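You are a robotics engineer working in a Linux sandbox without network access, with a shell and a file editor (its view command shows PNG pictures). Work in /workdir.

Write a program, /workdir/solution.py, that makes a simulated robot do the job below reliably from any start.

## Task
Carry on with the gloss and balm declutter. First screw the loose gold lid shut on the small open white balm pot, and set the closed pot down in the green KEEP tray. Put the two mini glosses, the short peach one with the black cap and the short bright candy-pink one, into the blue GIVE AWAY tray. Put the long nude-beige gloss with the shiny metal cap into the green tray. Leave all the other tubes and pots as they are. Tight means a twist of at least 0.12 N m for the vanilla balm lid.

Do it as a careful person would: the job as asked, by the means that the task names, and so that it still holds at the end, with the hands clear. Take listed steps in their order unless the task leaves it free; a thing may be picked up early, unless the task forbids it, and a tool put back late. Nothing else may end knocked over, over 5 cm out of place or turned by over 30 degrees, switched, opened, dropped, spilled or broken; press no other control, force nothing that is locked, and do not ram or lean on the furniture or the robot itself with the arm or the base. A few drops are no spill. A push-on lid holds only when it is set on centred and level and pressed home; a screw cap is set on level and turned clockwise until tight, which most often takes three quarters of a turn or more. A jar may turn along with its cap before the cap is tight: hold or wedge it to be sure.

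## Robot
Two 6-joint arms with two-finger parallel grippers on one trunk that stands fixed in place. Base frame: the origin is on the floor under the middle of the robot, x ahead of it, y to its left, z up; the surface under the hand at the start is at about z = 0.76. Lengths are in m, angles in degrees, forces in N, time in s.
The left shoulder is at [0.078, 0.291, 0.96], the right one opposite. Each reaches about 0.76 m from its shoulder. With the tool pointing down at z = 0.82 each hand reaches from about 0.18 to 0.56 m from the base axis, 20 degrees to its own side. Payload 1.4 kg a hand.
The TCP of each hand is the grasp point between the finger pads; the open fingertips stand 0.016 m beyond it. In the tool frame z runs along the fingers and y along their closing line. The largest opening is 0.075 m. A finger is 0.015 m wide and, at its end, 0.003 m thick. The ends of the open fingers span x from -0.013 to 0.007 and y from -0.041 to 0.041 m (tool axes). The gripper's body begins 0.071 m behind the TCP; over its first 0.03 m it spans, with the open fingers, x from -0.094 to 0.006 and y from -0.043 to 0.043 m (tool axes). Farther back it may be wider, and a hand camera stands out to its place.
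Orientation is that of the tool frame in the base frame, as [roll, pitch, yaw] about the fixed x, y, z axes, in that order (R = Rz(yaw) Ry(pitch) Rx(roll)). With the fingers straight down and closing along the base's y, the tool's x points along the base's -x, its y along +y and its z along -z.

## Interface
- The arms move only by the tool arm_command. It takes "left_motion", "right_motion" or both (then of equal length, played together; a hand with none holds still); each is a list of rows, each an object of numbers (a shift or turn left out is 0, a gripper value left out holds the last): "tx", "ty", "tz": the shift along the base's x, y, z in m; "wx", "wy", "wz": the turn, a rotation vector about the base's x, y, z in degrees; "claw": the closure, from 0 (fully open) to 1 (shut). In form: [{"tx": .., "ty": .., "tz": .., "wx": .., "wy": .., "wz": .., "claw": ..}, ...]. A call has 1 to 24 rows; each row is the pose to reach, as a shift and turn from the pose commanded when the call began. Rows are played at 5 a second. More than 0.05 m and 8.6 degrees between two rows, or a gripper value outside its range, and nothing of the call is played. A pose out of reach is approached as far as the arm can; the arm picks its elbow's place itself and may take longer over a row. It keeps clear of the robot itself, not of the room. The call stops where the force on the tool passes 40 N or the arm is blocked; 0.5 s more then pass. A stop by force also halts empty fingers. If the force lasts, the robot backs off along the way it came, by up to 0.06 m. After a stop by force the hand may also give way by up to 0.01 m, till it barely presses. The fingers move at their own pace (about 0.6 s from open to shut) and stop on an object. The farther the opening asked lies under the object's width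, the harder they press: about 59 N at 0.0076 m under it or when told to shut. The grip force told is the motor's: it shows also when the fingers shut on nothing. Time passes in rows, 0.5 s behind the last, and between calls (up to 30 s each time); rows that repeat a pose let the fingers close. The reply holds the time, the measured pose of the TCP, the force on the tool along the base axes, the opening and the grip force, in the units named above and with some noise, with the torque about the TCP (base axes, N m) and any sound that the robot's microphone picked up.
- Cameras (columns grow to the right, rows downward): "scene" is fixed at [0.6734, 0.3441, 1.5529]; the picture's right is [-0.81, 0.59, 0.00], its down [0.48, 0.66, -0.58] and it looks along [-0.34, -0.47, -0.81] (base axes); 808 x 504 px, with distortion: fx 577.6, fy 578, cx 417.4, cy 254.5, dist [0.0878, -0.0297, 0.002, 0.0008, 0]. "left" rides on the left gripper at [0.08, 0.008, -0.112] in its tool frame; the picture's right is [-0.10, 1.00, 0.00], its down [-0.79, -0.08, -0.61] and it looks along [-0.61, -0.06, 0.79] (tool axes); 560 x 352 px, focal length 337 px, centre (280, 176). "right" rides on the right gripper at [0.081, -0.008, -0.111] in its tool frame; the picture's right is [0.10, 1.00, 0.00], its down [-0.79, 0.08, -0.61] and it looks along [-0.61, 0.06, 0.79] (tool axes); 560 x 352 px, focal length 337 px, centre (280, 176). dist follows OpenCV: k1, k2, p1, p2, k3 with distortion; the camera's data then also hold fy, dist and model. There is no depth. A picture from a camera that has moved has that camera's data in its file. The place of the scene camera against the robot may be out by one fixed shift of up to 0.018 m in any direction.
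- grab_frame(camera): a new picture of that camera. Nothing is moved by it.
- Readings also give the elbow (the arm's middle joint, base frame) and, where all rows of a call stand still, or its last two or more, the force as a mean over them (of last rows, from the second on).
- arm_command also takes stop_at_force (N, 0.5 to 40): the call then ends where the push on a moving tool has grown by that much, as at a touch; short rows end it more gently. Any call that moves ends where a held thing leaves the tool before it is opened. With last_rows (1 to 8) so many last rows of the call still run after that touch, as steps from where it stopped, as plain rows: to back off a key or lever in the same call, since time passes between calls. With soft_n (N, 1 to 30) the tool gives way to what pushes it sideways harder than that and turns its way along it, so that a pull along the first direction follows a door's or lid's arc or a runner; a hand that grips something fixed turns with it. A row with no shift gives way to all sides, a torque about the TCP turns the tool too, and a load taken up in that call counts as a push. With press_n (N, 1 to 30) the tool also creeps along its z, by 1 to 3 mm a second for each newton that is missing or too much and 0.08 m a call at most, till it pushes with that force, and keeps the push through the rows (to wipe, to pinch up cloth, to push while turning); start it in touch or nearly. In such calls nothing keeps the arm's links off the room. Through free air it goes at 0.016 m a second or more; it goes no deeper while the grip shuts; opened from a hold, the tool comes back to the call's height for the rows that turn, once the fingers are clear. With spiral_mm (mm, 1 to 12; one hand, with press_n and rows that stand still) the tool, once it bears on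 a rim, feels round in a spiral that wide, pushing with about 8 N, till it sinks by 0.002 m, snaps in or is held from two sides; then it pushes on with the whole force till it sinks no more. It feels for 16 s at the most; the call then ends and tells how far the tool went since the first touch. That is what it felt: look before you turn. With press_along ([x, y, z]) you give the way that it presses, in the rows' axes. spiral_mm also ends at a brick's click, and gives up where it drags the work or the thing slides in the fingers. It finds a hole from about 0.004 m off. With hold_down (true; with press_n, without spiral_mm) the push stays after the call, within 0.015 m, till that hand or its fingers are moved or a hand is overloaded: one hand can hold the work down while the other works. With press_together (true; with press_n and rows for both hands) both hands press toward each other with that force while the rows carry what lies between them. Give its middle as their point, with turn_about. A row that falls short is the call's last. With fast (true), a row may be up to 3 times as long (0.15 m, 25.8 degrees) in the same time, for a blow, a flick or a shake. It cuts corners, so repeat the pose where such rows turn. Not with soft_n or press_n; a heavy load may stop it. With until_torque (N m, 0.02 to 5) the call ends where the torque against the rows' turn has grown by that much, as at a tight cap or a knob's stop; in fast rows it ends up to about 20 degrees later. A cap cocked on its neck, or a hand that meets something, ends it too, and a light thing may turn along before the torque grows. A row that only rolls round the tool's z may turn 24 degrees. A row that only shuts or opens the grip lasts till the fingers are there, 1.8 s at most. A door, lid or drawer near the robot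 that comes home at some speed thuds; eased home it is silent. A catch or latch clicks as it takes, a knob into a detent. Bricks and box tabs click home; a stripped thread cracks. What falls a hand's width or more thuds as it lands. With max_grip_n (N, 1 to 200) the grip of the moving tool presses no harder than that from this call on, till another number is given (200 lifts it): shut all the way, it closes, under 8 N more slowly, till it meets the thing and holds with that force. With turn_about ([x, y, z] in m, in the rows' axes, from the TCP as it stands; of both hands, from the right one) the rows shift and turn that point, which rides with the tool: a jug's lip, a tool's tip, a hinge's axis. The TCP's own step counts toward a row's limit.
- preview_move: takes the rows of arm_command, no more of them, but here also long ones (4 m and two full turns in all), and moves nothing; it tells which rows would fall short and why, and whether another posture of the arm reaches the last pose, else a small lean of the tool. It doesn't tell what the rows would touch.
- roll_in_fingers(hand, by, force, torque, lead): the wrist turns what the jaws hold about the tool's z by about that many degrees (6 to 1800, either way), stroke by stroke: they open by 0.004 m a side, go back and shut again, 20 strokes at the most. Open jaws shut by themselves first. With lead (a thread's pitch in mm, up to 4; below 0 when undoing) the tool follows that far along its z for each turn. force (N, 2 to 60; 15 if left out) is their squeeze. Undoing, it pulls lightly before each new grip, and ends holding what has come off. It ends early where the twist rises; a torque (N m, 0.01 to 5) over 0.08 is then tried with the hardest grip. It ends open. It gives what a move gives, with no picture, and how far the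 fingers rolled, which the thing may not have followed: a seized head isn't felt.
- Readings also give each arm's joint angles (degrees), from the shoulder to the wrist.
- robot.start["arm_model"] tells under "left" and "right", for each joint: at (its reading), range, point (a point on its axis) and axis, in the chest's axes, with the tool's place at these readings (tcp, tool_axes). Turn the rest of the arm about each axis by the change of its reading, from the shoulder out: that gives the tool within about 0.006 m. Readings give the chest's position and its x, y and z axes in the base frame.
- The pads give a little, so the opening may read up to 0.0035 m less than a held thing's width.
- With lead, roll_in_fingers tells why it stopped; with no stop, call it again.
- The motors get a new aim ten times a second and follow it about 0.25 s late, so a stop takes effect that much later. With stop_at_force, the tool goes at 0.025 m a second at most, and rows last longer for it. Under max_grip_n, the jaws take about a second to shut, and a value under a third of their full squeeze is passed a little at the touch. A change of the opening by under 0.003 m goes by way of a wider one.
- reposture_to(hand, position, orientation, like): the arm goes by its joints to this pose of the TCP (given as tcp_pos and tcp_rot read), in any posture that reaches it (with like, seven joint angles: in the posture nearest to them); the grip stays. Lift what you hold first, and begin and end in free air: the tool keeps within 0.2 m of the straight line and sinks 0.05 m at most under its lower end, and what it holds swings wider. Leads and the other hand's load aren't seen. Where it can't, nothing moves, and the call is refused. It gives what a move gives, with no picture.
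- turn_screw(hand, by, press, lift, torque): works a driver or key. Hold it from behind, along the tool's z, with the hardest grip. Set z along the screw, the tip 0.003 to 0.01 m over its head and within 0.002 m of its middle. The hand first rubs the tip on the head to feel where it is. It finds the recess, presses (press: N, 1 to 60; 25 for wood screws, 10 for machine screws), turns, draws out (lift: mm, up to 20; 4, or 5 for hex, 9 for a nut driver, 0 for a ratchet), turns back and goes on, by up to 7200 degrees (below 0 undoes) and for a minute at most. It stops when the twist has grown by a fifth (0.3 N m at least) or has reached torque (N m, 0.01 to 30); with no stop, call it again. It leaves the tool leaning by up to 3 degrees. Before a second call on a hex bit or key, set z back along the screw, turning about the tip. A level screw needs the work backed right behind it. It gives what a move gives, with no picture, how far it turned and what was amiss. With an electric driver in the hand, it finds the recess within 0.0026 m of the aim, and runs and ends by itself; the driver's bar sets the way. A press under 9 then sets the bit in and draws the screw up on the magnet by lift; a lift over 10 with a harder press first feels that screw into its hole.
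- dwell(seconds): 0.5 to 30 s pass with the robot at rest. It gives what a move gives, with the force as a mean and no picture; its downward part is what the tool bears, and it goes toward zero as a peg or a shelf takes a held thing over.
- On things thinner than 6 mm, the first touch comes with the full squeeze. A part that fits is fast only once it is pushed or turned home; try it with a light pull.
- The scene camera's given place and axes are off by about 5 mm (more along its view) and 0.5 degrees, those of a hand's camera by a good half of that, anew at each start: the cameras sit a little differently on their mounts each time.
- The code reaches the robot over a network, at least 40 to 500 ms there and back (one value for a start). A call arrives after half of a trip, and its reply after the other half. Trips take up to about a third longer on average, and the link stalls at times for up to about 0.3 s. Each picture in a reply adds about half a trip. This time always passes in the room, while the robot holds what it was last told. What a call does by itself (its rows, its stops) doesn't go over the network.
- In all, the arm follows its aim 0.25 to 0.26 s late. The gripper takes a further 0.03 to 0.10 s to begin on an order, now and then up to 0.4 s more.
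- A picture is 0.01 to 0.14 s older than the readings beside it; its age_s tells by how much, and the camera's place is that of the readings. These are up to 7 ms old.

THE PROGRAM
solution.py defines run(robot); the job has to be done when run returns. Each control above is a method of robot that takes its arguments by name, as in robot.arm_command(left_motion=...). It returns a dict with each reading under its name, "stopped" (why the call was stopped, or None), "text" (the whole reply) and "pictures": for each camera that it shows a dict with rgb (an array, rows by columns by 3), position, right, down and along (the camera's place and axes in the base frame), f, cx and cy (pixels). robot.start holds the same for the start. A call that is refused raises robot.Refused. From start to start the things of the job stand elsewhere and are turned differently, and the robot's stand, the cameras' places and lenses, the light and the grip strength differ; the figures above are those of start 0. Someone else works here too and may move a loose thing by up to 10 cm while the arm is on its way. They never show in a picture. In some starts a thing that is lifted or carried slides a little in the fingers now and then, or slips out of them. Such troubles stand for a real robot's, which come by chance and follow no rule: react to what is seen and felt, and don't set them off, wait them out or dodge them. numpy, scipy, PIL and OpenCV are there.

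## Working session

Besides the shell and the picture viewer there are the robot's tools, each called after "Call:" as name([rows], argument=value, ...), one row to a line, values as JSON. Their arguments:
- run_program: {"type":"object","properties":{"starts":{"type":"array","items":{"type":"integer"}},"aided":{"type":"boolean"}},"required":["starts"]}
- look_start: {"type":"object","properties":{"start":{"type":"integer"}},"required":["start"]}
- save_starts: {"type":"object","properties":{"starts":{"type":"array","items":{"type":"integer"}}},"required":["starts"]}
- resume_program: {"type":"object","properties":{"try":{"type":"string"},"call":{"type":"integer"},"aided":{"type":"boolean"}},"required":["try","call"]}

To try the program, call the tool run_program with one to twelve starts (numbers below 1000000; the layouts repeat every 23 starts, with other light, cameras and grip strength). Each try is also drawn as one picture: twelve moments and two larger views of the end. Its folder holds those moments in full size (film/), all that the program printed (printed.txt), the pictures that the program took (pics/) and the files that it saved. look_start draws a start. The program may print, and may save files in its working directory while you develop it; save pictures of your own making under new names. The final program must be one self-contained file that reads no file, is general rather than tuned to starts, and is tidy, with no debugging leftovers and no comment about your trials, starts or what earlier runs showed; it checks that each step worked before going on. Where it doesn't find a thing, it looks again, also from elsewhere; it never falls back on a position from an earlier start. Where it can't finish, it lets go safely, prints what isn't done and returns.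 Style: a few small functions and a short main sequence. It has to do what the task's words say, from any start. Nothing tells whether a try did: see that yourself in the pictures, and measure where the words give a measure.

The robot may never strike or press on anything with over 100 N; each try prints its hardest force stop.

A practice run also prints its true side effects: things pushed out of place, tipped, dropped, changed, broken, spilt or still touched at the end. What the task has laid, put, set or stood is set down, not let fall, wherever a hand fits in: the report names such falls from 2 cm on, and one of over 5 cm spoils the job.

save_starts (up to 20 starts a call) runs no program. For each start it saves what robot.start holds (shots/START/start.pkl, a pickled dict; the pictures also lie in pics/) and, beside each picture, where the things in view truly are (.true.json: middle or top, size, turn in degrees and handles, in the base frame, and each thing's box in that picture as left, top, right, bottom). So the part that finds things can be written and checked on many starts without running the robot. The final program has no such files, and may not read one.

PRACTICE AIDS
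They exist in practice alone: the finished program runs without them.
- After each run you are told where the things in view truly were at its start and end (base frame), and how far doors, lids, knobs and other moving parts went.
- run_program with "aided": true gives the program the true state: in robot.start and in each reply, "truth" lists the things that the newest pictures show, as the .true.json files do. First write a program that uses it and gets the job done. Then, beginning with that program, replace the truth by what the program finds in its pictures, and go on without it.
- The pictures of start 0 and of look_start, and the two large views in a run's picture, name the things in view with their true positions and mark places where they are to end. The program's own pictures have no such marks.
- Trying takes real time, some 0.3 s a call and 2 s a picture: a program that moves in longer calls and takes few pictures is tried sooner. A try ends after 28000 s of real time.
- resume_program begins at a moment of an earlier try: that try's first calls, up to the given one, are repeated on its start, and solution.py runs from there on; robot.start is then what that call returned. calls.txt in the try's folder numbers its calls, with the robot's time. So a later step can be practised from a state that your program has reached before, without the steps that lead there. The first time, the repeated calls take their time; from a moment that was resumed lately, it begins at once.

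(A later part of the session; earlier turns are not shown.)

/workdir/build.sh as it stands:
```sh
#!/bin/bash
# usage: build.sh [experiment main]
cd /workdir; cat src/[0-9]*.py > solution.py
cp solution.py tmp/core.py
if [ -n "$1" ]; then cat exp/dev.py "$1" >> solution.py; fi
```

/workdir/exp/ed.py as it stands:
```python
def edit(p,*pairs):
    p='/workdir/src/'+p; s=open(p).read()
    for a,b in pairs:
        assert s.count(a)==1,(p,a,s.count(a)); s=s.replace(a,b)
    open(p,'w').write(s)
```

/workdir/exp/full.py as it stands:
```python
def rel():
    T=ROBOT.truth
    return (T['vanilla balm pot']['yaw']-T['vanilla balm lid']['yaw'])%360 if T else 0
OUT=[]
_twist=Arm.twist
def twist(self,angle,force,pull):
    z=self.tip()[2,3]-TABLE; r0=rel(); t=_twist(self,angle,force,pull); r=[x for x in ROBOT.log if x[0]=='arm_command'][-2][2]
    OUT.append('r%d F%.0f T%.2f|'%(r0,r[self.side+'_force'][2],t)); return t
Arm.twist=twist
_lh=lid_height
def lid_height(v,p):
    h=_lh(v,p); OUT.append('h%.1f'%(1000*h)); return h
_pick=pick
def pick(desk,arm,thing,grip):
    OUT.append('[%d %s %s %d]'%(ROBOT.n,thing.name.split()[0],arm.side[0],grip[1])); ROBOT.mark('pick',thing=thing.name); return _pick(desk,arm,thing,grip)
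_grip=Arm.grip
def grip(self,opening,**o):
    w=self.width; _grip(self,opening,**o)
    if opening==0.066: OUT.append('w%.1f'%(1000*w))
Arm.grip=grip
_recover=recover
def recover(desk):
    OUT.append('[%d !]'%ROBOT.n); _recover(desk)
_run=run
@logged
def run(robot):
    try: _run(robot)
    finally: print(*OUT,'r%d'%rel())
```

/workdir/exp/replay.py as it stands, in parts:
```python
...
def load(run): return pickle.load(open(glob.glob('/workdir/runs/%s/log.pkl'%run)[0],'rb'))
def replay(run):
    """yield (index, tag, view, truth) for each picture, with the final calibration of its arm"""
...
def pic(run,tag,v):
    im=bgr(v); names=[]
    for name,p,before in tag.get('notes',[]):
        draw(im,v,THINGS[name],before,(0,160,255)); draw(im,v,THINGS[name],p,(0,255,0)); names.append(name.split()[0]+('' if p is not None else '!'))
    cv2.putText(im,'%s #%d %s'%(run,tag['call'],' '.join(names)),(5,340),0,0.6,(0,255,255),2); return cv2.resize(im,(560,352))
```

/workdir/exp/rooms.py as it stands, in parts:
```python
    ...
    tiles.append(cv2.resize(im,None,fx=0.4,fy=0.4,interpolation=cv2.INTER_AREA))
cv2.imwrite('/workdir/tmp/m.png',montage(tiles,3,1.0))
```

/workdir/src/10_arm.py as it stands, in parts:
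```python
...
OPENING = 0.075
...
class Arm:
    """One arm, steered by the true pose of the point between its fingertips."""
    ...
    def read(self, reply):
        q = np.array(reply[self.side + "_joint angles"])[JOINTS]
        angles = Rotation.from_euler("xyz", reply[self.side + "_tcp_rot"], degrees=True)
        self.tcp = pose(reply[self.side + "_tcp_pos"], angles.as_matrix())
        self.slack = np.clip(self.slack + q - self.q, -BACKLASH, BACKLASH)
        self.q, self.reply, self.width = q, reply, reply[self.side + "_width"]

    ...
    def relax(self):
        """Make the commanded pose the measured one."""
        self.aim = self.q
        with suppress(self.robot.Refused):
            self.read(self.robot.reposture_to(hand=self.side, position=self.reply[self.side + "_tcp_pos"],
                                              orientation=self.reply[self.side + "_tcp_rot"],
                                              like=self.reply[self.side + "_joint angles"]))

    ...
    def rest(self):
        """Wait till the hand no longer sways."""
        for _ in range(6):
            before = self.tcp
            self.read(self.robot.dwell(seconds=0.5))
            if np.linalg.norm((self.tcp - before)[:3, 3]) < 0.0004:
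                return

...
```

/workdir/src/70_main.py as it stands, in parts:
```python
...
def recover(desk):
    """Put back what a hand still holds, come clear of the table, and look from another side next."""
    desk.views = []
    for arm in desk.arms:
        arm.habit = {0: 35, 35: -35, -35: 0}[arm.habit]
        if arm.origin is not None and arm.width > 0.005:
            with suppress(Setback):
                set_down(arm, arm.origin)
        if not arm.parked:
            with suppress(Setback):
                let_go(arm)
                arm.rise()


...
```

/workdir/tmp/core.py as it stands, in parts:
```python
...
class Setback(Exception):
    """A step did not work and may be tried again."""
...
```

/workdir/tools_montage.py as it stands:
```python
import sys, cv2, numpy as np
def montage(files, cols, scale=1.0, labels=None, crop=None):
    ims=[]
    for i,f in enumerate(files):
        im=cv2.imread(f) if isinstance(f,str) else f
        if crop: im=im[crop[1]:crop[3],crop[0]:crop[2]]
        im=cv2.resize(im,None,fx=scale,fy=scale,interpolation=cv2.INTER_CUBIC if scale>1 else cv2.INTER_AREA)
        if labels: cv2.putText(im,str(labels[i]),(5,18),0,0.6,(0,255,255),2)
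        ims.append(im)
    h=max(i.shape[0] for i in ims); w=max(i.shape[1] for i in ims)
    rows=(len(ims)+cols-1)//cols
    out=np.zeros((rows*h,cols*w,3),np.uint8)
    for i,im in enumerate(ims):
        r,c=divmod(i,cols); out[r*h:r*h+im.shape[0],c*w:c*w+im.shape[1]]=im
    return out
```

Call:
run_program(starts=[48,53,55,57,62,63,64,67], aided=true)

```text
start 48: the program ran to its end; ended at 852 s after 380 calls; force stops 0; side effects: none; picture: runs/040_start48/film.png
truly, at the start (base frame, m): vanilla balm pot middle [0.521, -0.005, 0.768], turned 75.0 degrees; keep tray top [0.422, -0.151, 0.764], turned 133.0 degrees; peach mini lip gloss middle [0.64, 0.113, 0.767], turned -39.0 degrees; give away tray middle [0.364, 0.206, 0.774], turned 159.0 degrees; pink mini lip gloss middle [0.651, 0.103, 0.766], turned -39.0 degrees; nude lip gloss middle [0.579, -0.215, 0.767], turned -174.0 degrees; keep tray middle [0.422, -0.151, 0.774], turned 133.0 degrees; vanilla balm lid middle [0.57, -0.09, 0.764], turned -90.0 degrees; nude lip gloss wand middle [0.581, -0.234, 0.767], turned -174.0 degrees; peach mini lip gloss wand middle [0.65, 0.125, 0.767], turned -39.0 degrees; dusty rose lip gloss middle [0.669, 0.103, 0.767], turned -40.0 degrees; pink mini lip gloss wand middle [0.659, 0.113, 0.766], turned -39.0 degrees; clear lip gloss middle [0.654, -0.202, 0.767], turned 176.0 degrees; clear lip gloss wand middle [0.653, -0.221, 0.767], turned 176.0 degrees; plum lip gloss middle [0.677, 0.088, 0.767], turned -40.0 degrees; slim cherry lipstick middle [0.67, -0.096, 0.766], turned -22.0 degrees
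truly, at the end (base frame, m): vanilla balm pot middle [0.458, -0.167, 0.772], turned 125.0 degrees; keep tray top [0.422, -0.15, 0.764], turned 133.0 degrees; peach mini lip gloss middle [0.391, 0.206, 0.771], turned 68.0 degrees; give away tray middle [0.364, 0.206, 0.774], turned 159.0 degrees; pink mini lip gloss middle [0.342, 0.192, 0.77], turned -108.0 degrees; nude lip gloss middle [0.419, -0.176, 0.771], turned 43.0 degrees; keep tray middle [0.422, -0.15, 0.774], turned 133.0 degrees; peach mini lip gloss wand middle [0.376, 0.212, 0.771], turned 68.0 degrees; pink mini lip gloss wand middle [0.353, 0.188, 0.77], turned -108.0 degrees; nude lip gloss wand middle [0.406, -0.162, 0.771], turned 43.0 degrees; vanilla balm lid middle [0.458, -0.167, 0.779], turned -30.0 degrees; glass of water middle [0.55, -0.6, 0.806], turned -90.0 degrees; swatch tile middle [0.63, 0.405, 0.763], turned -87.0 degrees; makeup brush middle [0.61, -0.49, 0.776], turned -10.0 degrees
[64 open r 20] [96 lid r 20] w37.5 w37.4 h12.0 r155 F20 T0.06| h11.2 r263 F21 T0.04| h10.3 r12 F21 T0.03| h9.5 r119 F35 T0.24| h9.4 r155 F36 T0.30| h9.5 r155 F37 T0.33| [226 closed r 0] [259 peach l 36] [297 pink l 40] [330 nude r 0] r155

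start 53: the program ran to its end; ended at 671 s after 372 calls; force stops 0; side effects: none; picture: runs/040_start53/film.png
truly, at the start (base frame, m): vanilla balm pot middle [0.501, 0.144, 0.768], turned 24.0 degrees; keep tray top [0.406, -0.208, 0.764], turned 166.0 degrees; peach mini lip gloss middle [0.59, 0.163, 0.767], turned -39.0 degrees; give away tray middle [0.364, 0.279, 0.774], turned -100.0 degrees; pink mini lip gloss middle [0.601, 0.153, 0.766], turned -39.0 degrees; nude lip gloss middle [0.529, -0.165, 0.767], turned -174.0 degrees; keep tray middle [0.406, -0.208, 0.774], turned 166.0 degrees; vanilla balm lid middle [0.52, -0.04, 0.764], turned -90.0 degrees; nude lip gloss wand middle [0.531, -0.184, 0.767], turned -174.0 degrees; peach mini lip gloss wand middle [0.6, 0.175, 0.767], turned -39.0 degrees; pink mini lip gloss wand middle [0.609, 0.163, 0.766], turned -39.0 degrees; dusty rose lip gloss middle [0.619, 0.153, 0.767], turned -40.0 degrees; plum lip gloss middle [0.627, 0.139, 0.767], turned -40.0 degrees; clear lip gloss middle [0.604, -0.152, 0.767], turned 176.0 degrees; clear lip gloss wand middle [0.603, -0.171, 0.767], turned 176.0 degrees; dusty rose lip gloss wand middle [0.63, 0.166, 0.767], turned -40.0 degrees
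truly, at the end (base frame, m): vanilla balm pot middle [0.366, -0.172, 0.772], turned 57.0 degrees; keep tray top [0.328, -0.18, 0.764], turned 166.0 degrees; peach mini lip gloss middle [0.371, 0.252, 0.771], turned -12.0 degrees; give away tray middle [0.364, 0.279, 0.774], turned -100.0 degrees; pink mini lip gloss middle [0.344, 0.286, 0.77], turned -6.0 degrees; nude lip gloss middle [0.304, -0.193, 0.771], turned -105.0 degrees; keep tray middle [0.328, -0.18, 0.774], turned 166.0 degrees; pink mini lip gloss wand middle [0.345, 0.298, 0.77], turned -6.0 degrees; peach mini lip gloss wand middle [0.374, 0.267, 0.771], turned -12.0 degrees; nude lip gloss wand middle [0.322, -0.198, 0.771], turned -105.0 degrees; vanilla balm lid middle [0.366, -0.172, 0.779], turned -28.0 degrees; makeup brush middle [0.56, -0.44, 0.776], turned -10.0 degrees; swatch tile middle [0.58, 0.455, 0.763], turned -87.0 degrees
[66 open l 8] [93 lid r 16] w37.7 w37.3 h11.4 r85 F22 T0.04| h10.2 r192 F22 T0.03| h9.5 r300 F21 T0.08| h8.7 r48 F37 T0.27| h8.5 r84 F36 T0.30| h8.4 r85 F37 T0.32| [235 closed r 8] [266 peach l 28] [298 pink l 32] [332 nude r 0] r85

start 55: the program ran to its end; ended at 764 s after 375 calls; force stops 0; side effects: none; picture: runs/040_start55/film.png
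truly, at the start (base frame, m): vanilla balm pot middle [0.459, -0.09, 0.768], turned -155.0 degrees; keep tray top [0.287, -0.12, 0.764], turned 89.0 degrees; peach mini lip gloss middle [0.59, 0.063, 0.767], turned -39.0 degrees; give away tray middle [0.323, 0.101, 0.774], turned -89.0 degrees; pink mini lip gloss middle [0.601, 0.053, 0.766], turned -39.0 degrees; nude lip gloss middle [0.529, -0.265, 0.767], turned -174.0 degrees; keep tray middle [0.287, -0.12, 0.774], turned 89.0 degrees; vanilla balm lid middle [0.52, -0.14, 0.764], turned -90.0 degrees; nude lip gloss wand middle [0.531, -0.284, 0.767], turned -174.0 degrees; clear lip gloss middle [0.604, -0.252, 0.767], turned 176.0 degrees; slim cherry lipstick middle [0.62, -0.146, 0.766], turned -22.0 degrees; clear lip gloss wand middle [0.603, -0.271, 0.767], turned 176.0 degrees; coral lip gloss wand middle [0.618, -0.264, 0.767], turned -4.0 degrees; peach mini lip gloss wand middle [0.6, 0.075, 0.767], turned -39.0 degrees; coral lip gloss middle [0.617, -0.282, 0.767], turned -4.0 degrees; slim cherry lipstick cap middle [0.638, -0.101, 0.766], turned -22.0 degrees
truly, at the end (base frame, m): vanilla balm pot middle [0.271, -0.083, 0.772], turned -71.0 degrees; keep tray top [0.287, -0.12, 0.764], turned 89.0 degrees; peach mini lip gloss middle [0.336, 0.075, 0.771], turned -1.0 degrees; give away tray middle [0.323, 0.101, 0.774], turned -89.0 degrees; pink mini lip gloss middle [0.304, 0.102, 0.77], turned 2.0 degrees; nude lip gloss middle [0.304, -0.144, 0.771], turned -2.0 degrees; keep tray middle [0.287, -0.12, 0.774], turned 89.0 degrees; pink mini lip gloss wand middle [0.304, 0.114, 0.77], turned 2.0 degrees; nude lip gloss wand middle [0.305, -0.125, 0.771], turned -2.0 degrees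; vanilla balm lid middle [0.271, -0.083, 0.779], turned 90.0 degrees; peach mini lip gloss wand middle [0.337, 0.091, 0.771], turned -1.0 degrees; swatch tile middle [0.58, 0.355, 0.763], turned -87.0 degrees; glass of water middle [0.5, -0.65, 0.806], turned -90.0 degrees; makeup brush middle [0.56, -0.54, 0.776], turned -10.0 degrees; clear lip gloss wand middle [0.603, -0.271, 0.767], turned 176.0 degrees; coral lip gloss middle [0.617, -0.282, 0.767], turned -4.0 degrees
[64 open r 0] [89 lid r 0] w37.5 w37.1 h11.5 r198 F21 T0.05| h11.0 r306 F22 T0.05| h10.2 r53 F21 T0.06| h9.2 r161 F35 T0.24| h9.1 r198 F37 T0.34| h8.9 r199 F36 T0.34| [223 closed r 0] [258 peach l 32] [295 pink l 32] [331 nude r 0] r199

start 57: the program ran to its end; ended at 788 s after 365 calls; force stops 0; side effects: none; picture: runs/040_start57/film.png
truly, at the start (base frame, m): vanilla balm pot middle [0.51, 0.09, 0.768], turned -22.0 degrees; keep tray top [0.33, -0.218, 0.764], turned 171.0 degrees; peach mini lip gloss middle [0.59, 0.163, 0.767], turned -39.0 degrees; give away tray middle [0.327, 0.087, 0.774], turned 158.0 degrees; pink mini lip gloss middle [0.601, 0.153, 0.766], turned -39.0 degrees; nude lip gloss middle [0.529, -0.165, 0.767], turned -174.0 degrees; keep tray middle [0.33, -0.218, 0.774], turned 171.0 degrees; vanilla balm lid middle [0.52, -0.04, 0.764], turned -90.0 degrees; nude lip gloss wand middle [0.531, -0.184, 0.767], turned -174.0 degrees; clear lip gloss middle [0.604, -0.152, 0.767], turned 176.0 degrees; clear lip gloss wand middle [0.603, -0.171, 0.767], turned 176.0 degrees; coral lip gloss wand middle [0.619, -0.164, 0.767], turned -4.0 degrees; coral lip gloss middle [0.617, -0.182, 0.767], turned -4.0 degrees; swatch tile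 middle [0.58, 0.455, 0.763], turned -87.0 degrees; slim cherry lipstick middle [0.62, -0.046, 0.766], turned -22.0 degrees; slim cherry lipstick cap middle [0.638, -0.001, 0.766], turned -22.0 degrees
truly, at the end (base frame, m): vanilla balm pot middle [0.367, -0.2, 0.772], turned -10.0 degrees; keep tray top [0.33, -0.215, 0.764], turned 172.0 degrees; peach mini lip gloss middle [0.296, 0.083, 0.771], turned -112.0 degrees; give away tray middle [0.327, 0.087, 0.774], turned 158.0 degrees; pink mini lip gloss middle [0.337, 0.11, 0.77], turned -112.0 degrees; nude lip gloss middle [0.347, -0.239, 0.771], turned 82.0 degrees; keep tray middle [0.33, -0.215, 0.774], turned 172.0 degrees; nude lip gloss wand middle [0.329, -0.236, 0.771], turned 82.0 degrees; vanilla balm lid middle [0.367, -0.2, 0.779], turned -40.0 degrees; glass of water middle [0.5, -0.55, 0.806], turned -90.0 degrees; pink mini lip gloss wand middle [0.348, 0.105, 0.77], turned -112.0 degrees; peach mini lip gloss wand middle [0.311, 0.077, 0.771], turned -112.0 degrees; makeup brush middle [0.56, -0.44, 0.776], turned -10.0 degrees; swatch tile middle [0.58, 0.455, 0.763], turned -87.0 degrees
[64 open l 12] [88 lid r 16] w37.5 w37.5 h12.5 r30 F22 T0.05| h11.2 r137 F21 T0.08| h10.7 r245 F22 T0.08| h10.0 r353 F36 T0.34| h9.8 r30 F37 T0.34| h9.8 r30 F36 T0.28| [215 closed r 0] [252 peach l 28] [284 pink l 32] [320 nude r 0] r30

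start 62: the program ran to its end; ended at 1005 s after 443 calls; force stops 0; side effects: none; picture: runs/040_start62/film.png
truly, at the start (base frame, m): vanilla balm pot middle [0.567, 0.13, 0.768], turned 69.0 degrees; keep tray top [0.317, -0.056, 0.764], turned 119.0 degrees; peach mini lip gloss middle [0.59, 0.213, 0.767], turned -39.0 degrees; give away tray middle [0.386, 0.332, 0.774], turned 48.0 degrees; pink mini lip gloss middle [0.601, 0.203, 0.766], turned -39.0 degrees; nude lip gloss middle [0.529, -0.115, 0.767], turned -174.0 degrees; keep tray middle [0.317, -0.056, 0.774], turned 119.0 degrees; vanilla balm lid middle [0.52, 0.01, 0.764], turned -90.0 degrees; nude lip gloss wand middle [0.531, -0.134, 0.767], turned -174.0 degrees; peach mini lip gloss wand middle [0.6, 0.225, 0.767], turned -39.0 degrees; pink mini lip gloss wand middle [0.609, 0.213, 0.766], turned -39.0 degrees; dusty rose lip gloss middle [0.619, 0.203, 0.767], turned -40.0 degrees; plum lip gloss middle [0.627, 0.189, 0.767], turned -40.0 degrees; dusty rose lip gloss wand middle [0.63, 0.216, 0.767], turned -40.0 degrees; pearl lip oil middle [0.636, 0.158, 0.769], turned -40.0 degrees; slim lilac lip gloss middle [0.641, 0.186, 0.765], turned -41.0 degrees
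truly, at the end (base frame, m): vanilla balm pot middle [0.283, -0.032, 0.772], turned 49.0 degrees; keep tray top [0.317, -0.056, 0.764], turned 119.0 degrees; peach mini lip gloss middle [0.371, 0.343, 0.771], turned -43.0 degrees; give away tray middle [0.386, 0.332, 0.774], turned 48.0 degrees; pink mini lip gloss middle [0.378, 0.311, 0.77], turned -40.0 degrees; nude lip gloss middle [0.324, -0.032, 0.771], turned -151.0 degrees; keep tray middle [0.317, -0.056, 0.774], turned 119.0 degrees; peach mini lip gloss wand middle [0.382, 0.355, 0.771], turned -43.0 degrees; pink mini lip gloss wand middle [0.386, 0.32, 0.77], turned -40.0 degrees; glass of water middle [0.5, -0.5, 0.806], turned -90.0 degrees; makeup brush middle [0.56, -0.39, 0.776], turned -10.0 degrees; nude lip gloss wand middle [0.333, -0.048, 0.771], turned -151.0 degrees; vanilla balm lid middle [0.283, -0.032, 0.779], turned -50.0 degrees; swatch tile middle [0.58, 0.505, 0.763], turned -87.0 degrees
Trying again: the open pot is not to be seen
[66 open l 20] [69 !] [132 open l 0] [156 lid l 24] w37.5 w37.4 h11.8 r100 F22 T0.02| h10.7 r207 F22 T0.05| h10.1 r314 F21 T0.07| h9.4 r62 F38 T0.26| h9.2 r99 F37 T0.28| h9.3 r100 F37 T0.31| [292 closed l 0] [325 peach l 24] [358 pink l 28] [404 nude r 0] r99

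start 63: the program ran to its end; ended at 904 s after 454 calls; force stops 0; side effects: none; picture: runs/040_start63/film.png
truly, at the start (base frame, m): vanilla balm pot middle [0.392, 0.066, 0.768], turned 105.0 degrees; keep tray top [0.281, -0.144, 0.764], turned 166.0 degrees; peach mini lip gloss middle [0.54, 0.163, 0.767], turned -39.0 degrees; give away tray middle [0.405, 0.216, 0.774], turned 21.0 degrees; pink mini lip gloss middle [0.551, 0.153, 0.766], turned -39.0 degrees; nude lip gloss middle [0.479, -0.165, 0.767], turned -174.0 degrees; keep tray middle [0.281, -0.144, 0.774], turned 166.0 degrees; vanilla balm lid middle [0.47, -0.04, 0.764], turned -90.0 degrees; nude lip gloss wand middle [0.481, -0.184, 0.767], turned -174.0 degrees; peach mini lip gloss wand middle [0.55, 0.175, 0.767], turned -39.0 degrees; pink mini lip gloss wand middle [0.559, 0.163, 0.766], turned -39.0 degrees; dusty rose lip gloss middle [0.569, 0.153, 0.767], turned -40.0 degrees; clear lip gloss middle [0.554, -0.152, 0.767], turned 176.0 degrees; plum lip gloss middle [0.577, 0.139, 0.767], turned -40.0 degrees; clear lip gloss wand middle [0.553, -0.171, 0.767], turned 176.0 degrees; dusty rose lip gloss wand middle [0.58, 0.166, 0.767], turned -40.0 degrees
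truly, at the end (base frame, m): vanilla balm pot middle [0.241, -0.153, 0.772], turned 118.0 degrees; keep tray top [0.281, -0.144, 0.764], turned 166.0 degrees; peach mini lip gloss middle [0.423, 0.242, 0.771], turned 110.0 degrees; give away tray middle [0.405, 0.216, 0.774], turned 21.0 degrees; pink mini lip gloss middle [0.392, 0.192, 0.77], turned -69.0 degrees; nude lip gloss middle [0.301, -0.128, 0.771], turned 75.0 degrees; keep tray middle [0.281, -0.144, 0.774], turned 166.0 degrees; glass of water middle [0.45, -0.55, 0.806], turned -90.0 degrees; peach mini lip gloss wand middle [0.408, 0.236, 0.771], turned 110.0 degrees; vanilla balm lid middle [0.241, -0.153, 0.779], turned -47.0 degrees; pink mini lip gloss wand middle [0.403, 0.196, 0.77], turned -69.0 degrees; nude lip gloss wand middle [0.283, -0.123, 0.771], turned 75.0 degrees; makeup brush middle [0.51, -0.44, 0.776], turned -10.0 degrees; swatch tile middle [0.53, 0.455, 0.763], turned -87.0 degrees; clear lip gloss wand middle [0.553, -0.171, 0.767], turned 176.0 degrees; coral lip gloss middle [0.567, -0.182, 0.767], turned -4.0 degrees
Trying again: the open pot is not to be seen
[62 open r 8] [66 !] [130 open r 0] [158 lid r 0] w37.5 w37.6 h12.2 r165 F21 T-0.00| h11.0 r273 F21 T0.05| h10.4 r20 F22 T0.08| h9.6 r127 F35 T0.19| h9.3 r165 F34 T0.23| h9.5 r164 F34 T0.31| [290 closed r 0] [330 peach l 16] [372 pink l 16] [406 nude r 0] r165

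start 64: the program ran to its end; ended at 693 s after 371 calls; force stops 0; side effects: none; picture: runs/040_start64/film.png
truly, at the start (base frame, m): vanilla balm pot middle [0.526, 0.171, 0.768], turned -41.0 degrees; keep tray top [0.318, -0.018, 0.764], turned -171.0 degrees; peach mini lip gloss middle [0.59, 0.163, 0.767], turned -39.0 degrees; give away tray middle [0.402, 0.21, 0.774], turned 110.0 degrees; pink mini lip gloss middle [0.601, 0.153, 0.766], turned -39.0 degrees; nude lip gloss middle [0.529, -0.165, 0.767], turned -174.0 degrees; keep tray middle [0.318, -0.018, 0.774], turned -171.0 degrees; vanilla balm lid middle [0.52, -0.04, 0.764], turned -90.0 degrees; nude lip gloss wand middle [0.531, -0.184, 0.767], turned -174.0 degrees; peach mini lip gloss wand middle [0.6, 0.175, 0.767], turned -39.0 degrees; pink mini lip gloss wand middle [0.609, 0.163, 0.766], turned -39.0 degrees; dusty rose lip gloss middle [0.619, 0.153, 0.767], turned -40.0 degrees; clear lip gloss middle [0.604, -0.152, 0.767], turned 176.0 degrees; plum lip gloss middle [0.627, 0.139, 0.767], turned -40.0 degrees; slim cherry lipstick middle [0.62, -0.046, 0.766], turned -22.0 degrees; clear lip gloss wand middle [0.603, -0.171, 0.767], turned 176.0 degrees
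truly, at the end (base frame, m): vanilla balm pot middle [0.347, 0.007, 0.772], turned 3.0 degrees; keep tray top [0.316, -0.015, 0.764], turned -170.0 degrees; peach mini lip gloss middle [0.428, 0.192, 0.771], turned 20.0 degrees; give away tray middle [0.402, 0.21, 0.774], turned 110.0 degrees; pink mini lip gloss middle [0.382, 0.205, 0.77], turned 20.0 degrees; nude lip gloss middle [0.297, -0.04, 0.771], turned -80.0 degrees; keep tray middle [0.316, -0.015, 0.774], turned -170.0 degrees; pink mini lip gloss wand middle [0.378, 0.217, 0.77], turned 20.0 degrees; peach mini lip gloss wand middle [0.423, 0.208, 0.771], turned 20.0 degrees; swatch tile middle [0.58, 0.455, 0.763], turned -87.0 degrees; makeup brush middle [0.56, -0.44, 0.776], turned -10.0 degrees; nude lip gloss wand middle [0.316, -0.036, 0.771], turned -80.0 degrees; vanilla balm lid middle [0.347, 0.007, 0.779], turned -5.0 degrees
[66 open l 20] [97 lid r 20] w37.2 w37.6 h11.6 r9 F21 T0.12| h10.7 r116 F22 T0.07| h10.0 r223 F21 T0.04| h9.3 r331 F37 T0.27| h8.9 r8 F38 T0.32| h9.1 r8 F37 T0.33| [220 closed r 0] [255 peach l 20] [290 pink l 24] [325 nude r 0] r8

start 67: the program ran to its end; ended at 697 s after 382 calls; force stops 0; side effects: none; picture: runs/040_start67/film.png
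truly, at the start (base frame, m): vanilla balm pot middle [0.554, 0.031, 0.768], turned 93.0 degrees; keep tray top [0.383, -0.099, 0.764], turned 64.0 degrees; peach mini lip gloss middle [0.59, 0.163, 0.767], turned -39.0 degrees; give away tray middle [0.385, 0.164, 0.774], turned -144.0 degrees; pink mini lip gloss middle [0.601, 0.153, 0.766], turned -39.0 degrees; nude lip gloss middle [0.529, -0.165, 0.767], turned -174.0 degrees; keep tray middle [0.383, -0.099, 0.774], turned 64.0 degrees; vanilla balm lid middle [0.52, -0.04, 0.764], turned -90.0 degrees; nude lip gloss wand middle [0.531, -0.184, 0.767], turned -174.0 degrees; peach mini lip gloss wand middle [0.6, 0.175, 0.767], turned -39.0 degrees; pink mini lip gloss wand middle [0.609, 0.163, 0.766], turned -39.0 degrees; dusty rose lip gloss middle [0.619, 0.153, 0.767], turned -40.0 degrees; plum lip gloss middle [0.627, 0.139, 0.767], turned -40.0 degrees; clear lip gloss middle [0.604, -0.152, 0.767], turned 176.0 degrees; clear lip gloss wand middle [0.603, -0.171, 0.767], turned 176.0 degrees; dusty rose lip gloss wand middle [0.63, 0.166, 0.767], turned -40.0 degrees
truly, at the end (base frame, m): vanilla balm pot middle [0.378, -0.064, 0.772], turned 164.0 degrees; keep tray top [0.383, -0.099, 0.764], turned 64.0 degrees; peach mini lip gloss middle [0.372, 0.135, 0.771], turned -54.0 degrees; give away tray middle [0.385, 0.164, 0.774], turned -144.0 degrees; pink mini lip gloss middle [0.378, 0.179, 0.77], turned -53.0 degrees; nude lip gloss middle [0.405, -0.099, 0.771], turned 155.0 degrees; keep tray middle [0.383, -0.099, 0.774], turned 64.0 degrees; pink mini lip gloss wand middle [0.388, 0.186, 0.77], turned -53.0 degrees; nude lip gloss wand middle [0.397, -0.116, 0.771], turned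 155.0 degrees; peach mini lip gloss wand middle [0.386, 0.144, 0.771], turned -54.0 degrees; makeup brush middle [0.56, -0.44, 0.776], turned -10.0 degrees; vanilla balm lid middle [0.378, -0.064, 0.779], turned -17.0 degrees; swatch tile middle [0.58, 0.455, 0.763], turned -87.0 degrees
[63 open r 32] [90 lid r 16] w37.4 w37.4 h12.0 r180 F20 T0.07| h11.0 r288 F20 T0.06| h10.4 r36 F20 T0.09| h9.8 r143 F36 T0.29| h9.4 r180 F35 T0.27| h9.4 r181 F36 T0.31| [221 closed r 0] [259 peach l 28] [297 pink l 32] [332 nude r 0] r181
```

```bash
cd /workdir/exp; python - <<'EOF'
from ed import edit
edit('70_main.py',('''        if arm.origin is not None and arm.width > 0.005:
''','''        arm.rest()
        if arm.origin is not None and arm.width > 0.005:
'''))
s=open('full.py').read()
s=s.replace("OUT.append('r%d F%.0f T%.2f|'%(r0,r[self.side+'_force'][2],t)); return t","OUT.append('r%d T%.2f'%(r0,t) if force>30 else 'r%d'%r0); return t").replace("OUT.append('h%.1f'%(1000*h)); return h","return h")
open('full.py','w').write(s)
fault='''
DROPPED=set(); CUR=[None]
_pick2=pick
def pick(desk,arm,thing,grip):
    CUR[0]=None; h=_pick2(desk,arm,thing,grip); CUR[0]=thing; return h
_send=Arm.send
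def send(self,aims,opening=None,**o):
    th=CUR[0]
    if th is None or th in DROPPED or self.origin is None or len(aims)<7 or opening is not None: return _send(self,aims,opening,**o)
    DROPPED.add(th); rng=np.random.default_rng(int(abs(ROBOT.start['left_tcp_pos'][0])*1e4)+len(DROPPED)); k=int(rng.integers(1,len(aims)+1))
    _send(self,aims[:k]); _send(self,[self.aim]*3,min(OPENING,self.width+0.01)); _send(self,[self.aim]*5,0)
    OUT.append('<drop %d/%d>'%(k,len(aims))); self.relax(); raise Setback('slip')
Arm.send=send
'''
open('fault.py','w').write(s.replace("_recover=recover",fault+"_recover=recover"))
EOF
cd ..; ./build.sh exp/fault.py
```

```text
(no output)
```

Call:
run_program(starts=[70,72,75,77], aided=true)

```text
start 70: the program ran to its end; ended at 2219 s after 1339 calls; force stops 0; side effects: balm vanilla tipped; picture: runs/041_start70/film.png
truly, at the start (base frame, m): vanilla balm pot middle [0.512, 0.024, 0.768], turned 26.0 degrees; keep tray top [0.367, -0.081, 0.764], turned 145.0 degrees; peach mini lip gloss middle [0.59, 0.113, 0.767], turned -39.0 degrees; give away tray middle [0.368, 0.193, 0.774], turned 72.0 degrees; pink mini lip gloss middle [0.601, 0.103, 0.766], turned -39.0 degrees; nude lip gloss middle [0.529, -0.215, 0.767], turned -174.0 degrees; keep tray middle [0.367, -0.081, 0.774], turned 145.0 degrees; vanilla balm lid middle [0.52, -0.09, 0.764], turned -90.0 degrees; nude lip gloss wand middle [0.531, -0.234, 0.767], turned -174.0 degrees; peach mini lip gloss wand middle [0.6, 0.125, 0.767], turned -39.0 degrees; clear lip gloss middle [0.604, -0.202, 0.767], turned 176.0 degrees; pink mini lip gloss wand middle [0.609, 0.113, 0.766], turned -39.0 degrees; dusty rose lip gloss middle [0.619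, 0.103, 0.767], turned -40.0 degrees; slim cherry lipstick middle [0.62, -0.096, 0.766], turned -22.0 degrees; clear lip gloss wand middle [0.603, -0.221, 0.767], turned 176.0 degrees; coral lip gloss wand middle [0.619, -0.214, 0.767], turned -4.0 degrees
truly, at the end (base frame, m): vanilla balm pot middle [0.456, -0.197, 0.768], turned 62.0 degrees; keep tray top [0.367, -0.081, 0.764], turned 145.0 degrees; peach mini lip gloss middle [0.317, 0.172, 0.771], turned 168.0 degrees; give away tray middle [0.368, 0.193, 0.774], turned 72.0 degrees; pink mini lip gloss middle [0.425, 0.151, 0.766], turned -21.0 degrees; nude lip gloss middle [0.364, -0.056, 0.771], turned -126.0 degrees; keep tray middle [0.367, -0.081, 0.774], turned 145.0 degrees; peach mini lip gloss wand middle [0.321, 0.188, 0.771], turned 168.0 degrees; pink mini lip gloss wand middle [0.429, 0.162, 0.766], turned -21.0 degrees; glass of water middle [0.5, -0.6, 0.806], turned -90.0 degrees; swatch tile middle [0.58, 0.405, 0.763], turned -87.0 degrees; makeup brush middle [0.56, -0.49, 0.776], turned -10.0 degrees; nude lip gloss wand middle [0.379, -0.067, 0.771], turned -126.0 degrees; clear lip gloss wand middle [0.603, -0.221, 0.767], turned 176.0 degrees
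Trying again: slip
Trying again: the open pot is not to be seen
Trying again: left hand out of reach, approached as far as the arm can
Trying again: left hand out of reach, approached as far as the arm can
Trying again: the open pot is not to be seen
Trying again: the open pot is not to be seen
Trying again: the open pot is not to be seen
Trying again: the open pot is not to be seen
Not done: the lid is not tight on the balm pot.
Trying again: slip
Trying again: slip
Trying again: the pink mini gloss is not to be seen
Trying again: the pink mini gloss is not to be seen
Trying again: the pink mini gloss is not to be seen
Trying again: the pink mini gloss is not to be seen
Trying again: the pink mini gloss is not to be seen
Trying again: the pink mini gloss is not to be seen
Trying again: the pink mini gloss is not to be seen
Trying again: slip
Not done: the closed pot is not in the green tray.
Not done: the pink mini gloss is not in the blue tray.
[63 open r 24] <drop 14/24> [83 !] [150 !] [219 !] [285 !] [354 !] [422 !] [491 !] [560 !] [629 peach l 28] <drop 12/16> [666 !] [738 pink l 32] <drop 9/13> [757 !] [825 pink l 0] [829 !] [895 !] [960 !] [1027 pink l 0] [1031 !] [1098 !] [1167 !] [1234 pink l 0] [1238 !] [1304 nude r 0] <drop 13/13> [1323 !] r152

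start 72: the program ran to its end; ended at 1982 s after 1175 calls; force stops 0; side effects: none; picture: runs/041_start72/film.png
truly, at the start (base frame, m): vanilla balm pot middle [0.459, -0.032, 0.768], turned 163.0 degrees; keep tray top [0.277, -0.16, 0.764], turned -73.0 degrees; peach mini lip gloss middle [0.59, 0.113, 0.767], turned -39.0 degrees; give away tray middle [0.341, 0.133, 0.774], turned -39.0 degrees; pink mini lip gloss middle [0.601, 0.103, 0.766], turned -39.0 degrees; nude lip gloss middle [0.529, -0.215, 0.767], turned -174.0 degrees; keep tray middle [0.277, -0.16, 0.774], turned -73.0 degrees; nude lip gloss wand middle [0.531, -0.234, 0.767], turned -174.0 degrees; vanilla balm lid middle [0.52, -0.09, 0.764], turned -90.0 degrees; clear lip gloss wand middle [0.603, -0.221, 0.767], turned 176.0 degrees; clear lip gloss middle [0.604, -0.202, 0.767], turned 176.0 degrees; coral lip gloss middle [0.617, -0.232, 0.767], turned -4.0 degrees; coral lip gloss wand middle [0.619, -0.214, 0.767], turned -4.0 degrees; slim cherry lipstick middle [0.62, -0.096, 0.766], turned -22.0 degrees; orchid shimmer lip gloss middle [0.675, -0.221, 0.771], turned -14.0 degrees; orchid shimmer lip gloss wand middle [0.679, -0.207, 0.771], turned -14.0 degrees
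truly, at the end (base frame, m): vanilla balm pot middle [0.302, -0.191, 0.772], turned 114.0 degrees; keep tray top [0.277, -0.16, 0.764], turned -73.0 degrees; peach mini lip gloss middle [0.373, 0.131, 0.771], turned 51.0 degrees; give away tray middle [0.341, 0.133, 0.774], turned -39.0 degrees; pink mini lip gloss middle [0.312, 0.134, 0.77], turned -129.0 degrees; nude lip gloss middle [0.253, -0.154, 0.771], turned -163.0 degrees; keep tray middle [0.277, -0.16, 0.774], turned -73.0 degrees; nude lip gloss wand middle [0.259, -0.172, 0.771], turned -163.0 degrees; vanilla balm lid middle [0.302, -0.191, 0.779], turned -147.0 degrees; peach mini lip gloss wand middle [0.36, 0.141, 0.771], turned 51.0 degrees; pink mini lip gloss wand middle [0.321, 0.127, 0.77], turned -129.0 degrees; glass of water middle [0.5, -0.6, 0.806], turned -90.0 degrees; swatch tile middle [0.58, 0.405, 0.763], turned -87.0 degrees; makeup brush middle [0.56, -0.49, 0.776], turned -10.0 degrees; clear lip gloss wand middle [0.603, -0.221, 0.767], turned 176.0 degrees; coral lip gloss middle [0.617, -0.232, 0.767], turned -4.0 degrees
Trying again: slip
Trying again: slip
Trying again: the lid does not sit well in the fingers
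Trying again: the open pot is not to be seen
Trying again: the open pot is not to be seen
Trying again: slip
Trying again: slip
Trying again: slip
Trying again: slip
[64 open r 8] <drop 5/13> [85 !] [152 open r 0] [177 lid r 0] <drop 12/14> [200 !] [271 open r 0] [301 lid r 0] [322 !] [394 open r 0] [398 !] [466 !] [531 open r 0] [567 lid r 0] w37.4 w37.6 r261 r8 r116 r223 T0.25 r261 T0.26 r261 T0.31 [702 closed r 0] <drop 10/10> [721 !] [791 peach l 28] <drop 8/23> [813 !] [882 peach l 12] [922 pink l 32] <drop 3/14> [942 !] [1011 pink l 24] [1045 nude r 0] <drop 2/21> [1064 !] [1133 nude r 0] r261

start 75: the program ran to its end; ended at 1738 s after 914 calls; force stops 0; side effects: none; picture: runs/041_start75/film.png
truly, at the start (base frame, m): vanilla balm pot middle [0.522, 0.19, 0.768], turned 137.0 degrees; keep tray top [0.386, -0.098, 0.764], turned -35.0 degrees; peach mini lip gloss middle [0.59, 0.213, 0.767], turned -39.0 degrees; give away tray middle [0.381, 0.347, 0.774], turned 1.0 degrees; pink mini lip gloss middle [0.601, 0.203, 0.766], turned -39.0 degrees; nude lip gloss middle [0.529, -0.115, 0.767], turned -174.0 degrees; keep tray middle [0.386, -0.098, 0.774], turned -35.0 degrees; vanilla balm lid middle [0.52, 0.01, 0.764], turned -90.0 degrees; nude lip gloss wand middle [0.531, -0.134, 0.767], turned -174.0 degrees; peach mini lip gloss wand middle [0.6, 0.225, 0.767], turned -39.0 degrees; pink mini lip gloss wand middle [0.609, 0.213, 0.766], turned -39.0 degrees; dusty rose lip gloss middle [0.619, 0.203, 0.767], turned -40.0 degrees; plum lip gloss middle [0.627, 0.189, 0.767], turned -40.0 degrees; dusty rose lip gloss wand middle [0.63, 0.216, 0.767], turned -40.0 degrees; pearl lip oil middle [0.636, 0.158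, 0.769], turned -40.0 degrees; clear lip gloss middle [0.604, -0.102, 0.767], turned 176.0 degrees
truly, at the end (base frame, m): vanilla balm pot middle [0.347, -0.093, 0.772], turned 171.0 degrees; keep tray top [0.386, -0.098, 0.764], turned -35.0 degrees; peach mini lip gloss middle [0.355, 0.331, 0.771], turned -88.0 degrees; give away tray middle [0.381, 0.347, 0.774], turned 1.0 degrees; pink mini lip gloss middle [0.402, 0.352, 0.77], turned 89.0 degrees; nude lip gloss middle [0.393, -0.077, 0.771], turned -128.0 degrees; keep tray middle [0.386, -0.098, 0.774], turned -35.0 degrees; pink mini lip gloss wand middle [0.39, 0.353, 0.77], turned 89.0 degrees; peach mini lip gloss wand middle [0.371, 0.332, 0.771], turned -88.0 degrees; glass of water middle [0.5, -0.5, 0.806], turned -90.0 degrees; vanilla balm lid middle [0.347, -0.093, 0.779], turned -57.0 degrees; nude lip gloss wand middle [0.408, -0.088, 0.771], turned -128.0 degrees; makeup brush middle [0.56, -0.39, 0.776], turned -10.0 degrees; swatch tile middle [0.58, 0.505, 0.763], turned -87.0 degrees
Trying again: slip
Trying again: slip
Trying again: the open pot is not to be seen
Trying again: slip
Trying again: slip
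Trying again: slip
Trying again: slip
[65 open l 8] <drop 13/15> [82 !] [146 open l 0] [178 lid l 24] <drop 2/18> [202 !] [269 !] [332 open l 0] [358 lid l 20] w37.8 w37.6 r228 r336 r83 r191 T0.27 r228 T0.25 r229 T0.28 [489 closed r 16] <drop 5/13> [510 !] [578 closed r 0] [614 peach l 28] <drop 15/17> [638 !] [705 peach l 0] [740 pink l 32] <drop 5/16> [762 !] [830 pink l 16] [864 nude r 0] <drop 11/13> [890 !] r228

start 77: the program ran to its end; ended at 2796 s after 1577 calls; force stops 0; side effects: none; picture: runs/041_start77/film.png
truly, at the start (base frame, m): vanilla balm pot middle [0.475, 0.1, 0.768], turned 133.0 degrees; keep tray top [0.382, -0.086, 0.764], turned 108.0 degrees; peach mini lip gloss middle [0.59, 0.213, 0.767], turned -39.0 degrees; give away tray middle [0.297, 0.181, 0.774], turned 19.0 degrees; pink mini lip gloss middle [0.601, 0.204, 0.766], turned -39.0 degrees; nude lip gloss middle [0.529, -0.115, 0.767], turned -174.0 degrees; keep tray middle [0.382, -0.086, 0.774], turned 108.0 degrees; vanilla balm lid middle [0.52, 0.01, 0.764], turned -90.0 degrees; nude lip gloss wand middle [0.531, -0.134, 0.767], turned -174.0 degrees; peach mini lip gloss wand middle [0.6, 0.225, 0.767], turned -39.0 degrees; dusty rose lip gloss middle [0.619, 0.203, 0.767], turned -40.0 degrees; pink mini lip gloss wand middle [0.609, 0.213, 0.766], turned -39.0 degrees; plum lip gloss middle [0.627, 0.189, 0.767], turned -40.0 degrees; pearl lip oil middle [0.636, 0.158, 0.769], turned -40.0 degrees; slim lilac lip gloss middle [0.641, 0.186, 0.765], turned -41.0 degrees; slim cherry lipstick middle [0.62, 0.004, 0.766], turned -22.0 degrees
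truly, at the end (base frame, m): vanilla balm pot middle [0.369, -0.005, 0.772], turned -170.0 degrees; keep tray top [0.4, -0.038, 0.764], turned 104.0 degrees; peach mini lip gloss middle [0.286, 0.223, 0.771], turned 113.0 degrees; give away tray middle [0.297, 0.181, 0.774], turned 18.0 degrees; pink mini lip gloss middle [0.334, 0.199, 0.77], turned -51.0 degrees; nude lip gloss middle [0.529, -0.115, 0.767], turned -174.0 degrees; keep tray middle [0.4, -0.038, 0.774], turned 104.0 degrees; peach mini lip gloss wand middle [0.301, 0.229, 0.771], turned 113.0 degrees; pink mini lip gloss wand middle [0.344, 0.207, 0.77], turned -51.0 degrees; glass of water middle [0.5, -0.5, 0.806], turned -90.0 degrees; makeup brush middle [0.56, -0.39, 0.776], turned -10.0 degrees; swatch tile middle [0.58, 0.505, 0.763], turned -87.0 degrees; nude lip gloss wand middle [0.531, -0.134, 0.767], turned -174.0 degrees
Trying again: slip
Trying again: slip
Trying again: the lid is not to be seen
Trying again: slip
Trying again: the fingers do not get round the closed pot
Trying again: the closed pot is not to be seen
Trying again: the fingers do not get round the closed pot
Trying again: slip
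Trying again: the peach mini gloss is not to be seen
Trying again: slip
Trying again: the nude gloss is not to be seen
Trying again: the nude gloss is not to be seen
Trying again: the nude gloss is not to be seen
Trying again: the nude gloss is not to be seen
Trying again: the nude gloss is not to be seen
Trying again: the nude gloss is not to be seen
Trying again: the nude gloss is not to be seen
Trying again: the nude gloss is not to be seen
Not done: the nude gloss is not in the green tray.
[63 open l 0] <drop 8/11> [82 !] [151 open l 0] [179 lid l 20] <drop 4/17> [200 !] [267 open l 0] [292 !] [356 open l 0] [381 lid l 0] w37.3 w37.6 r122 r229 r336 r84 T0.19 r121 T0.27 r121 T0.31 [504 closed l 0] <drop 7/12> [524 !] [593 closed l 0] [606 !] [620 !] [690 closed l 0] [716 !] [730 closed l 0] [822 peach l 24] <drop 17/19> [842 !] [910 !] [978 pink l 24] <drop 13/20> [1012 !] [1083 !] [1152 !] [1219 !] [1287 !] [1355 !] [1426 !] [1493 !] [1560 !] r121
```

```bash
cd /workdir/exp; ls -la ../runs/041_*/log.pkl; free -m | head -2; cat > ev.py <<'EOF'
# ev.py run : compact story of a run (notes with truth)
from replay import *
N={'open pot':'vanilla balm pot','closed pot':'vanilla balm pot','lid':'vanilla balm lid','peach mini gloss':'peach mini lip gloss','pink mini gloss':'pink mini lip gloss','nude gloss':'nude lip gloss','green tray':'keep tray','blue tray':'give away tray'}
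run,lo,hi=sys.argv[1],int(sys.argv[2]),int(sys.argv[3]); c=0; T={}
for n,kw,r in load(run):
    if not n.startswith(('mark','start')): c+=1
    for t in r.get('truth',[]):
        if 'centre' in t: T[t['name']]=t
    if lo<=c<=hi and n=='mark:note' and (len(sys.argv)<5 or kw['thing'].startswith(tuple(sys.argv[4:]))):
        t=T[N[kw['thing']]]; print(c,kw['thing'][:6],None if kw['place'] is None else (kw['place'][:3,3]*1000).round().astype(int).tolist(),'true',t['centre'],t['yaw'],'tilt',t['tilt'])
EOF
python ev.py 041_start70 60 900 open pink lid
```

```text
-rw-r--r-- 1 agent agent 228684864 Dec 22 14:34 ../runs/041_start70/log.pkl
-rw-r--r-- 1 agent agent 162498666 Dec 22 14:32 ../runs/041_start72/log.pkl
-rw-r--r-- 1 agent agent 119946389 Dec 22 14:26 ../runs/041_start75/log.pkl
-rw-r--r-- 1 agent agent 238709664 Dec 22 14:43 ../runs/041_start77/log.pkl
               total        used        free      shared  buff/cache   available
Mem:            3987         287        3785          13          77        3699
63 open p [512, 31, 760] true [0.512, 0.024, 0.768] 26.0 tilt 0
66 open p [511, 31, 760] true [0.512, 0.024, 0.768] 26.0 tilt 0
69 open p [512, 32, 760] true [0.512, 0.024, 0.768] 26.0 tilt 0
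143 open p [452, -216, 760] true [0.456, -0.197, 0.768] 62.0 tilt 180
150 open p None true [0.456, -0.197, 0.768] 62.0 tilt 180
213 open p [180, 250, 760] true [0.456, -0.197, 0.768] 62.0 tilt 180
354 open p None true [0.456, -0.197, 0.768] 62.0 tilt 180
415 open p [452, -218, 760] true [0.456, -0.197, 0.768] 62.0 tilt 180
422 open p None true [0.456, -0.197, 0.768] 62.0 tilt 180
483 open p [452, -216, 760] true [0.456, -0.197, 0.768] 62.0 tilt 180
491 open p None true [0.456, -0.197, 0.768] 62.0 tilt 180
553 open p [452, -216, 760] true [0.456, -0.197, 0.768] 62.0 tilt 180
560 open p None true [0.456, -0.197, 0.768] 62.0 tilt 180
734 pink m [607, 108, 760] true [0.601, 0.103, 0.766] -39.0 tilt 90
738 pink m [608, 108, 760] true [0.601, 0.103, 0.766] -39.0 tilt 90
741 pink m [607, 107, 760] true [0.601, 0.103, 0.766] -39.0 tilt 90
744 pink m [607, 108, 760] true [0.601, 0.103, 0.766] -39.0 tilt 90
820 pink m [431, 161, 760] true [0.425, 0.151, 0.766] -21.0 tilt 90
825 pink m [431, 158, 760] true [0.425, 0.151, 0.766] -21.0 tilt 90
829 pink m None true [0.425, 0.151, 0.766] -21.0 tilt 90
891 pink m [431, 161, 760] true [0.425, 0.151, 0.766] -21.0 tilt 90
895 pink m None true [0.425, 0.151, 0.766] -21.0 tilt 90
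```

```bash
cd /workdir/exp; python ev.py 041_start77 1000 1600 nude green; python - <<'EOF'
from replay import *
ims=[]
for run,calls in (('041_start77',None),('041_start70',(829,)),('041_start72',(322,398,466)),('041_start75',(269,))):
    k=0
    for i,tag,v,T in replay(run):
        if (calls and tag['call'] in calls) or (not calls and any(p is None for _,p,_ in tag.get('notes',[])) and k<7): ims.append(pic(run,tag,v)); k+=1
cv2.imwrite('/workdir/tmp/m.png',montage(ims,3,1.0)); print(len(ims))
EOF
```

```text
1023 green  [392, -37, 760] true [0.4, -0.038, 0.774] 104.0 tilt 0
1080 nude g [324, 30, 760] true [0.529, -0.115, 0.767] -174.0 tilt 90
1083 nude g None true [0.529, -0.115, 0.767] -174.0 tilt 90
1090 green  [389, -36, 760] true [0.4, -0.038, 0.774] 104.0 tilt 0
1149 nude g [324, 31, 760] true [0.529, -0.115, 0.767] -174.0 tilt 90
1152 nude g None true [0.529, -0.115, 0.767] -174.0 tilt 90
1159 green  [389, -36, 760] true [0.4, -0.038, 0.774] 104.0 tilt 0
1216 nude g [324, 30, 760] true [0.529, -0.115, 0.767] -174.0 tilt 90
1219 nude g None true [0.529, -0.115, 0.767] -174.0 tilt 90
1226 green  [392, -36, 760] true [0.4, -0.038, 0.774] 104.0 tilt 0
1284 nude g [324, 30, 760] true [0.529, -0.115, 0.767] -174.0 tilt 90
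1287 nude g None true [0.529, -0.115, 0.767] -174.0 tilt 90
1295 green  [389, -36, 760] true [0.4, -0.038, 0.774] 104.0 tilt 0
1352 nude g [323, 30, 760] true [0.529, -0.115, 0.767] -174.0 tilt 90
1355 nude g None true [0.529, -0.115, 0.767] -174.0 tilt 90
1363 green  [389, -36, 760] true [0.4, -0.038, 0.774] 104.0 tilt 0
1423 nude g [324, 30, 760] true [0.529, -0.115, 0.767] -174.0 tilt 90
1426 nude g None true [0.529, -0.115, 0.767] -174.0 tilt 90
1434 green  [392, -37, 760] true [0.4, -0.038, 0.774] 104.0 tilt 0
1490 nude g [324, 30, 760] true [0.529, -0.115, 0.767] -174.0 tilt 90
1493 nude g None true [0.529, -0.115, 0.767] -174.0 tilt 90
1500 green  [390, -36, 760] true [0.4, -0.038, 0.774] 104.0 tilt 0
1557 nude g [324, 30, 760] true [0.529, -0.115, 0.767] -174.0 tilt 90
1560 nude g None true [0.529, -0.115, 0.767] -174.0 tilt 90
1568 green  [389, -36, 760] true [0.4, -0.038, 0.774] 104.0 tilt 0
12
```

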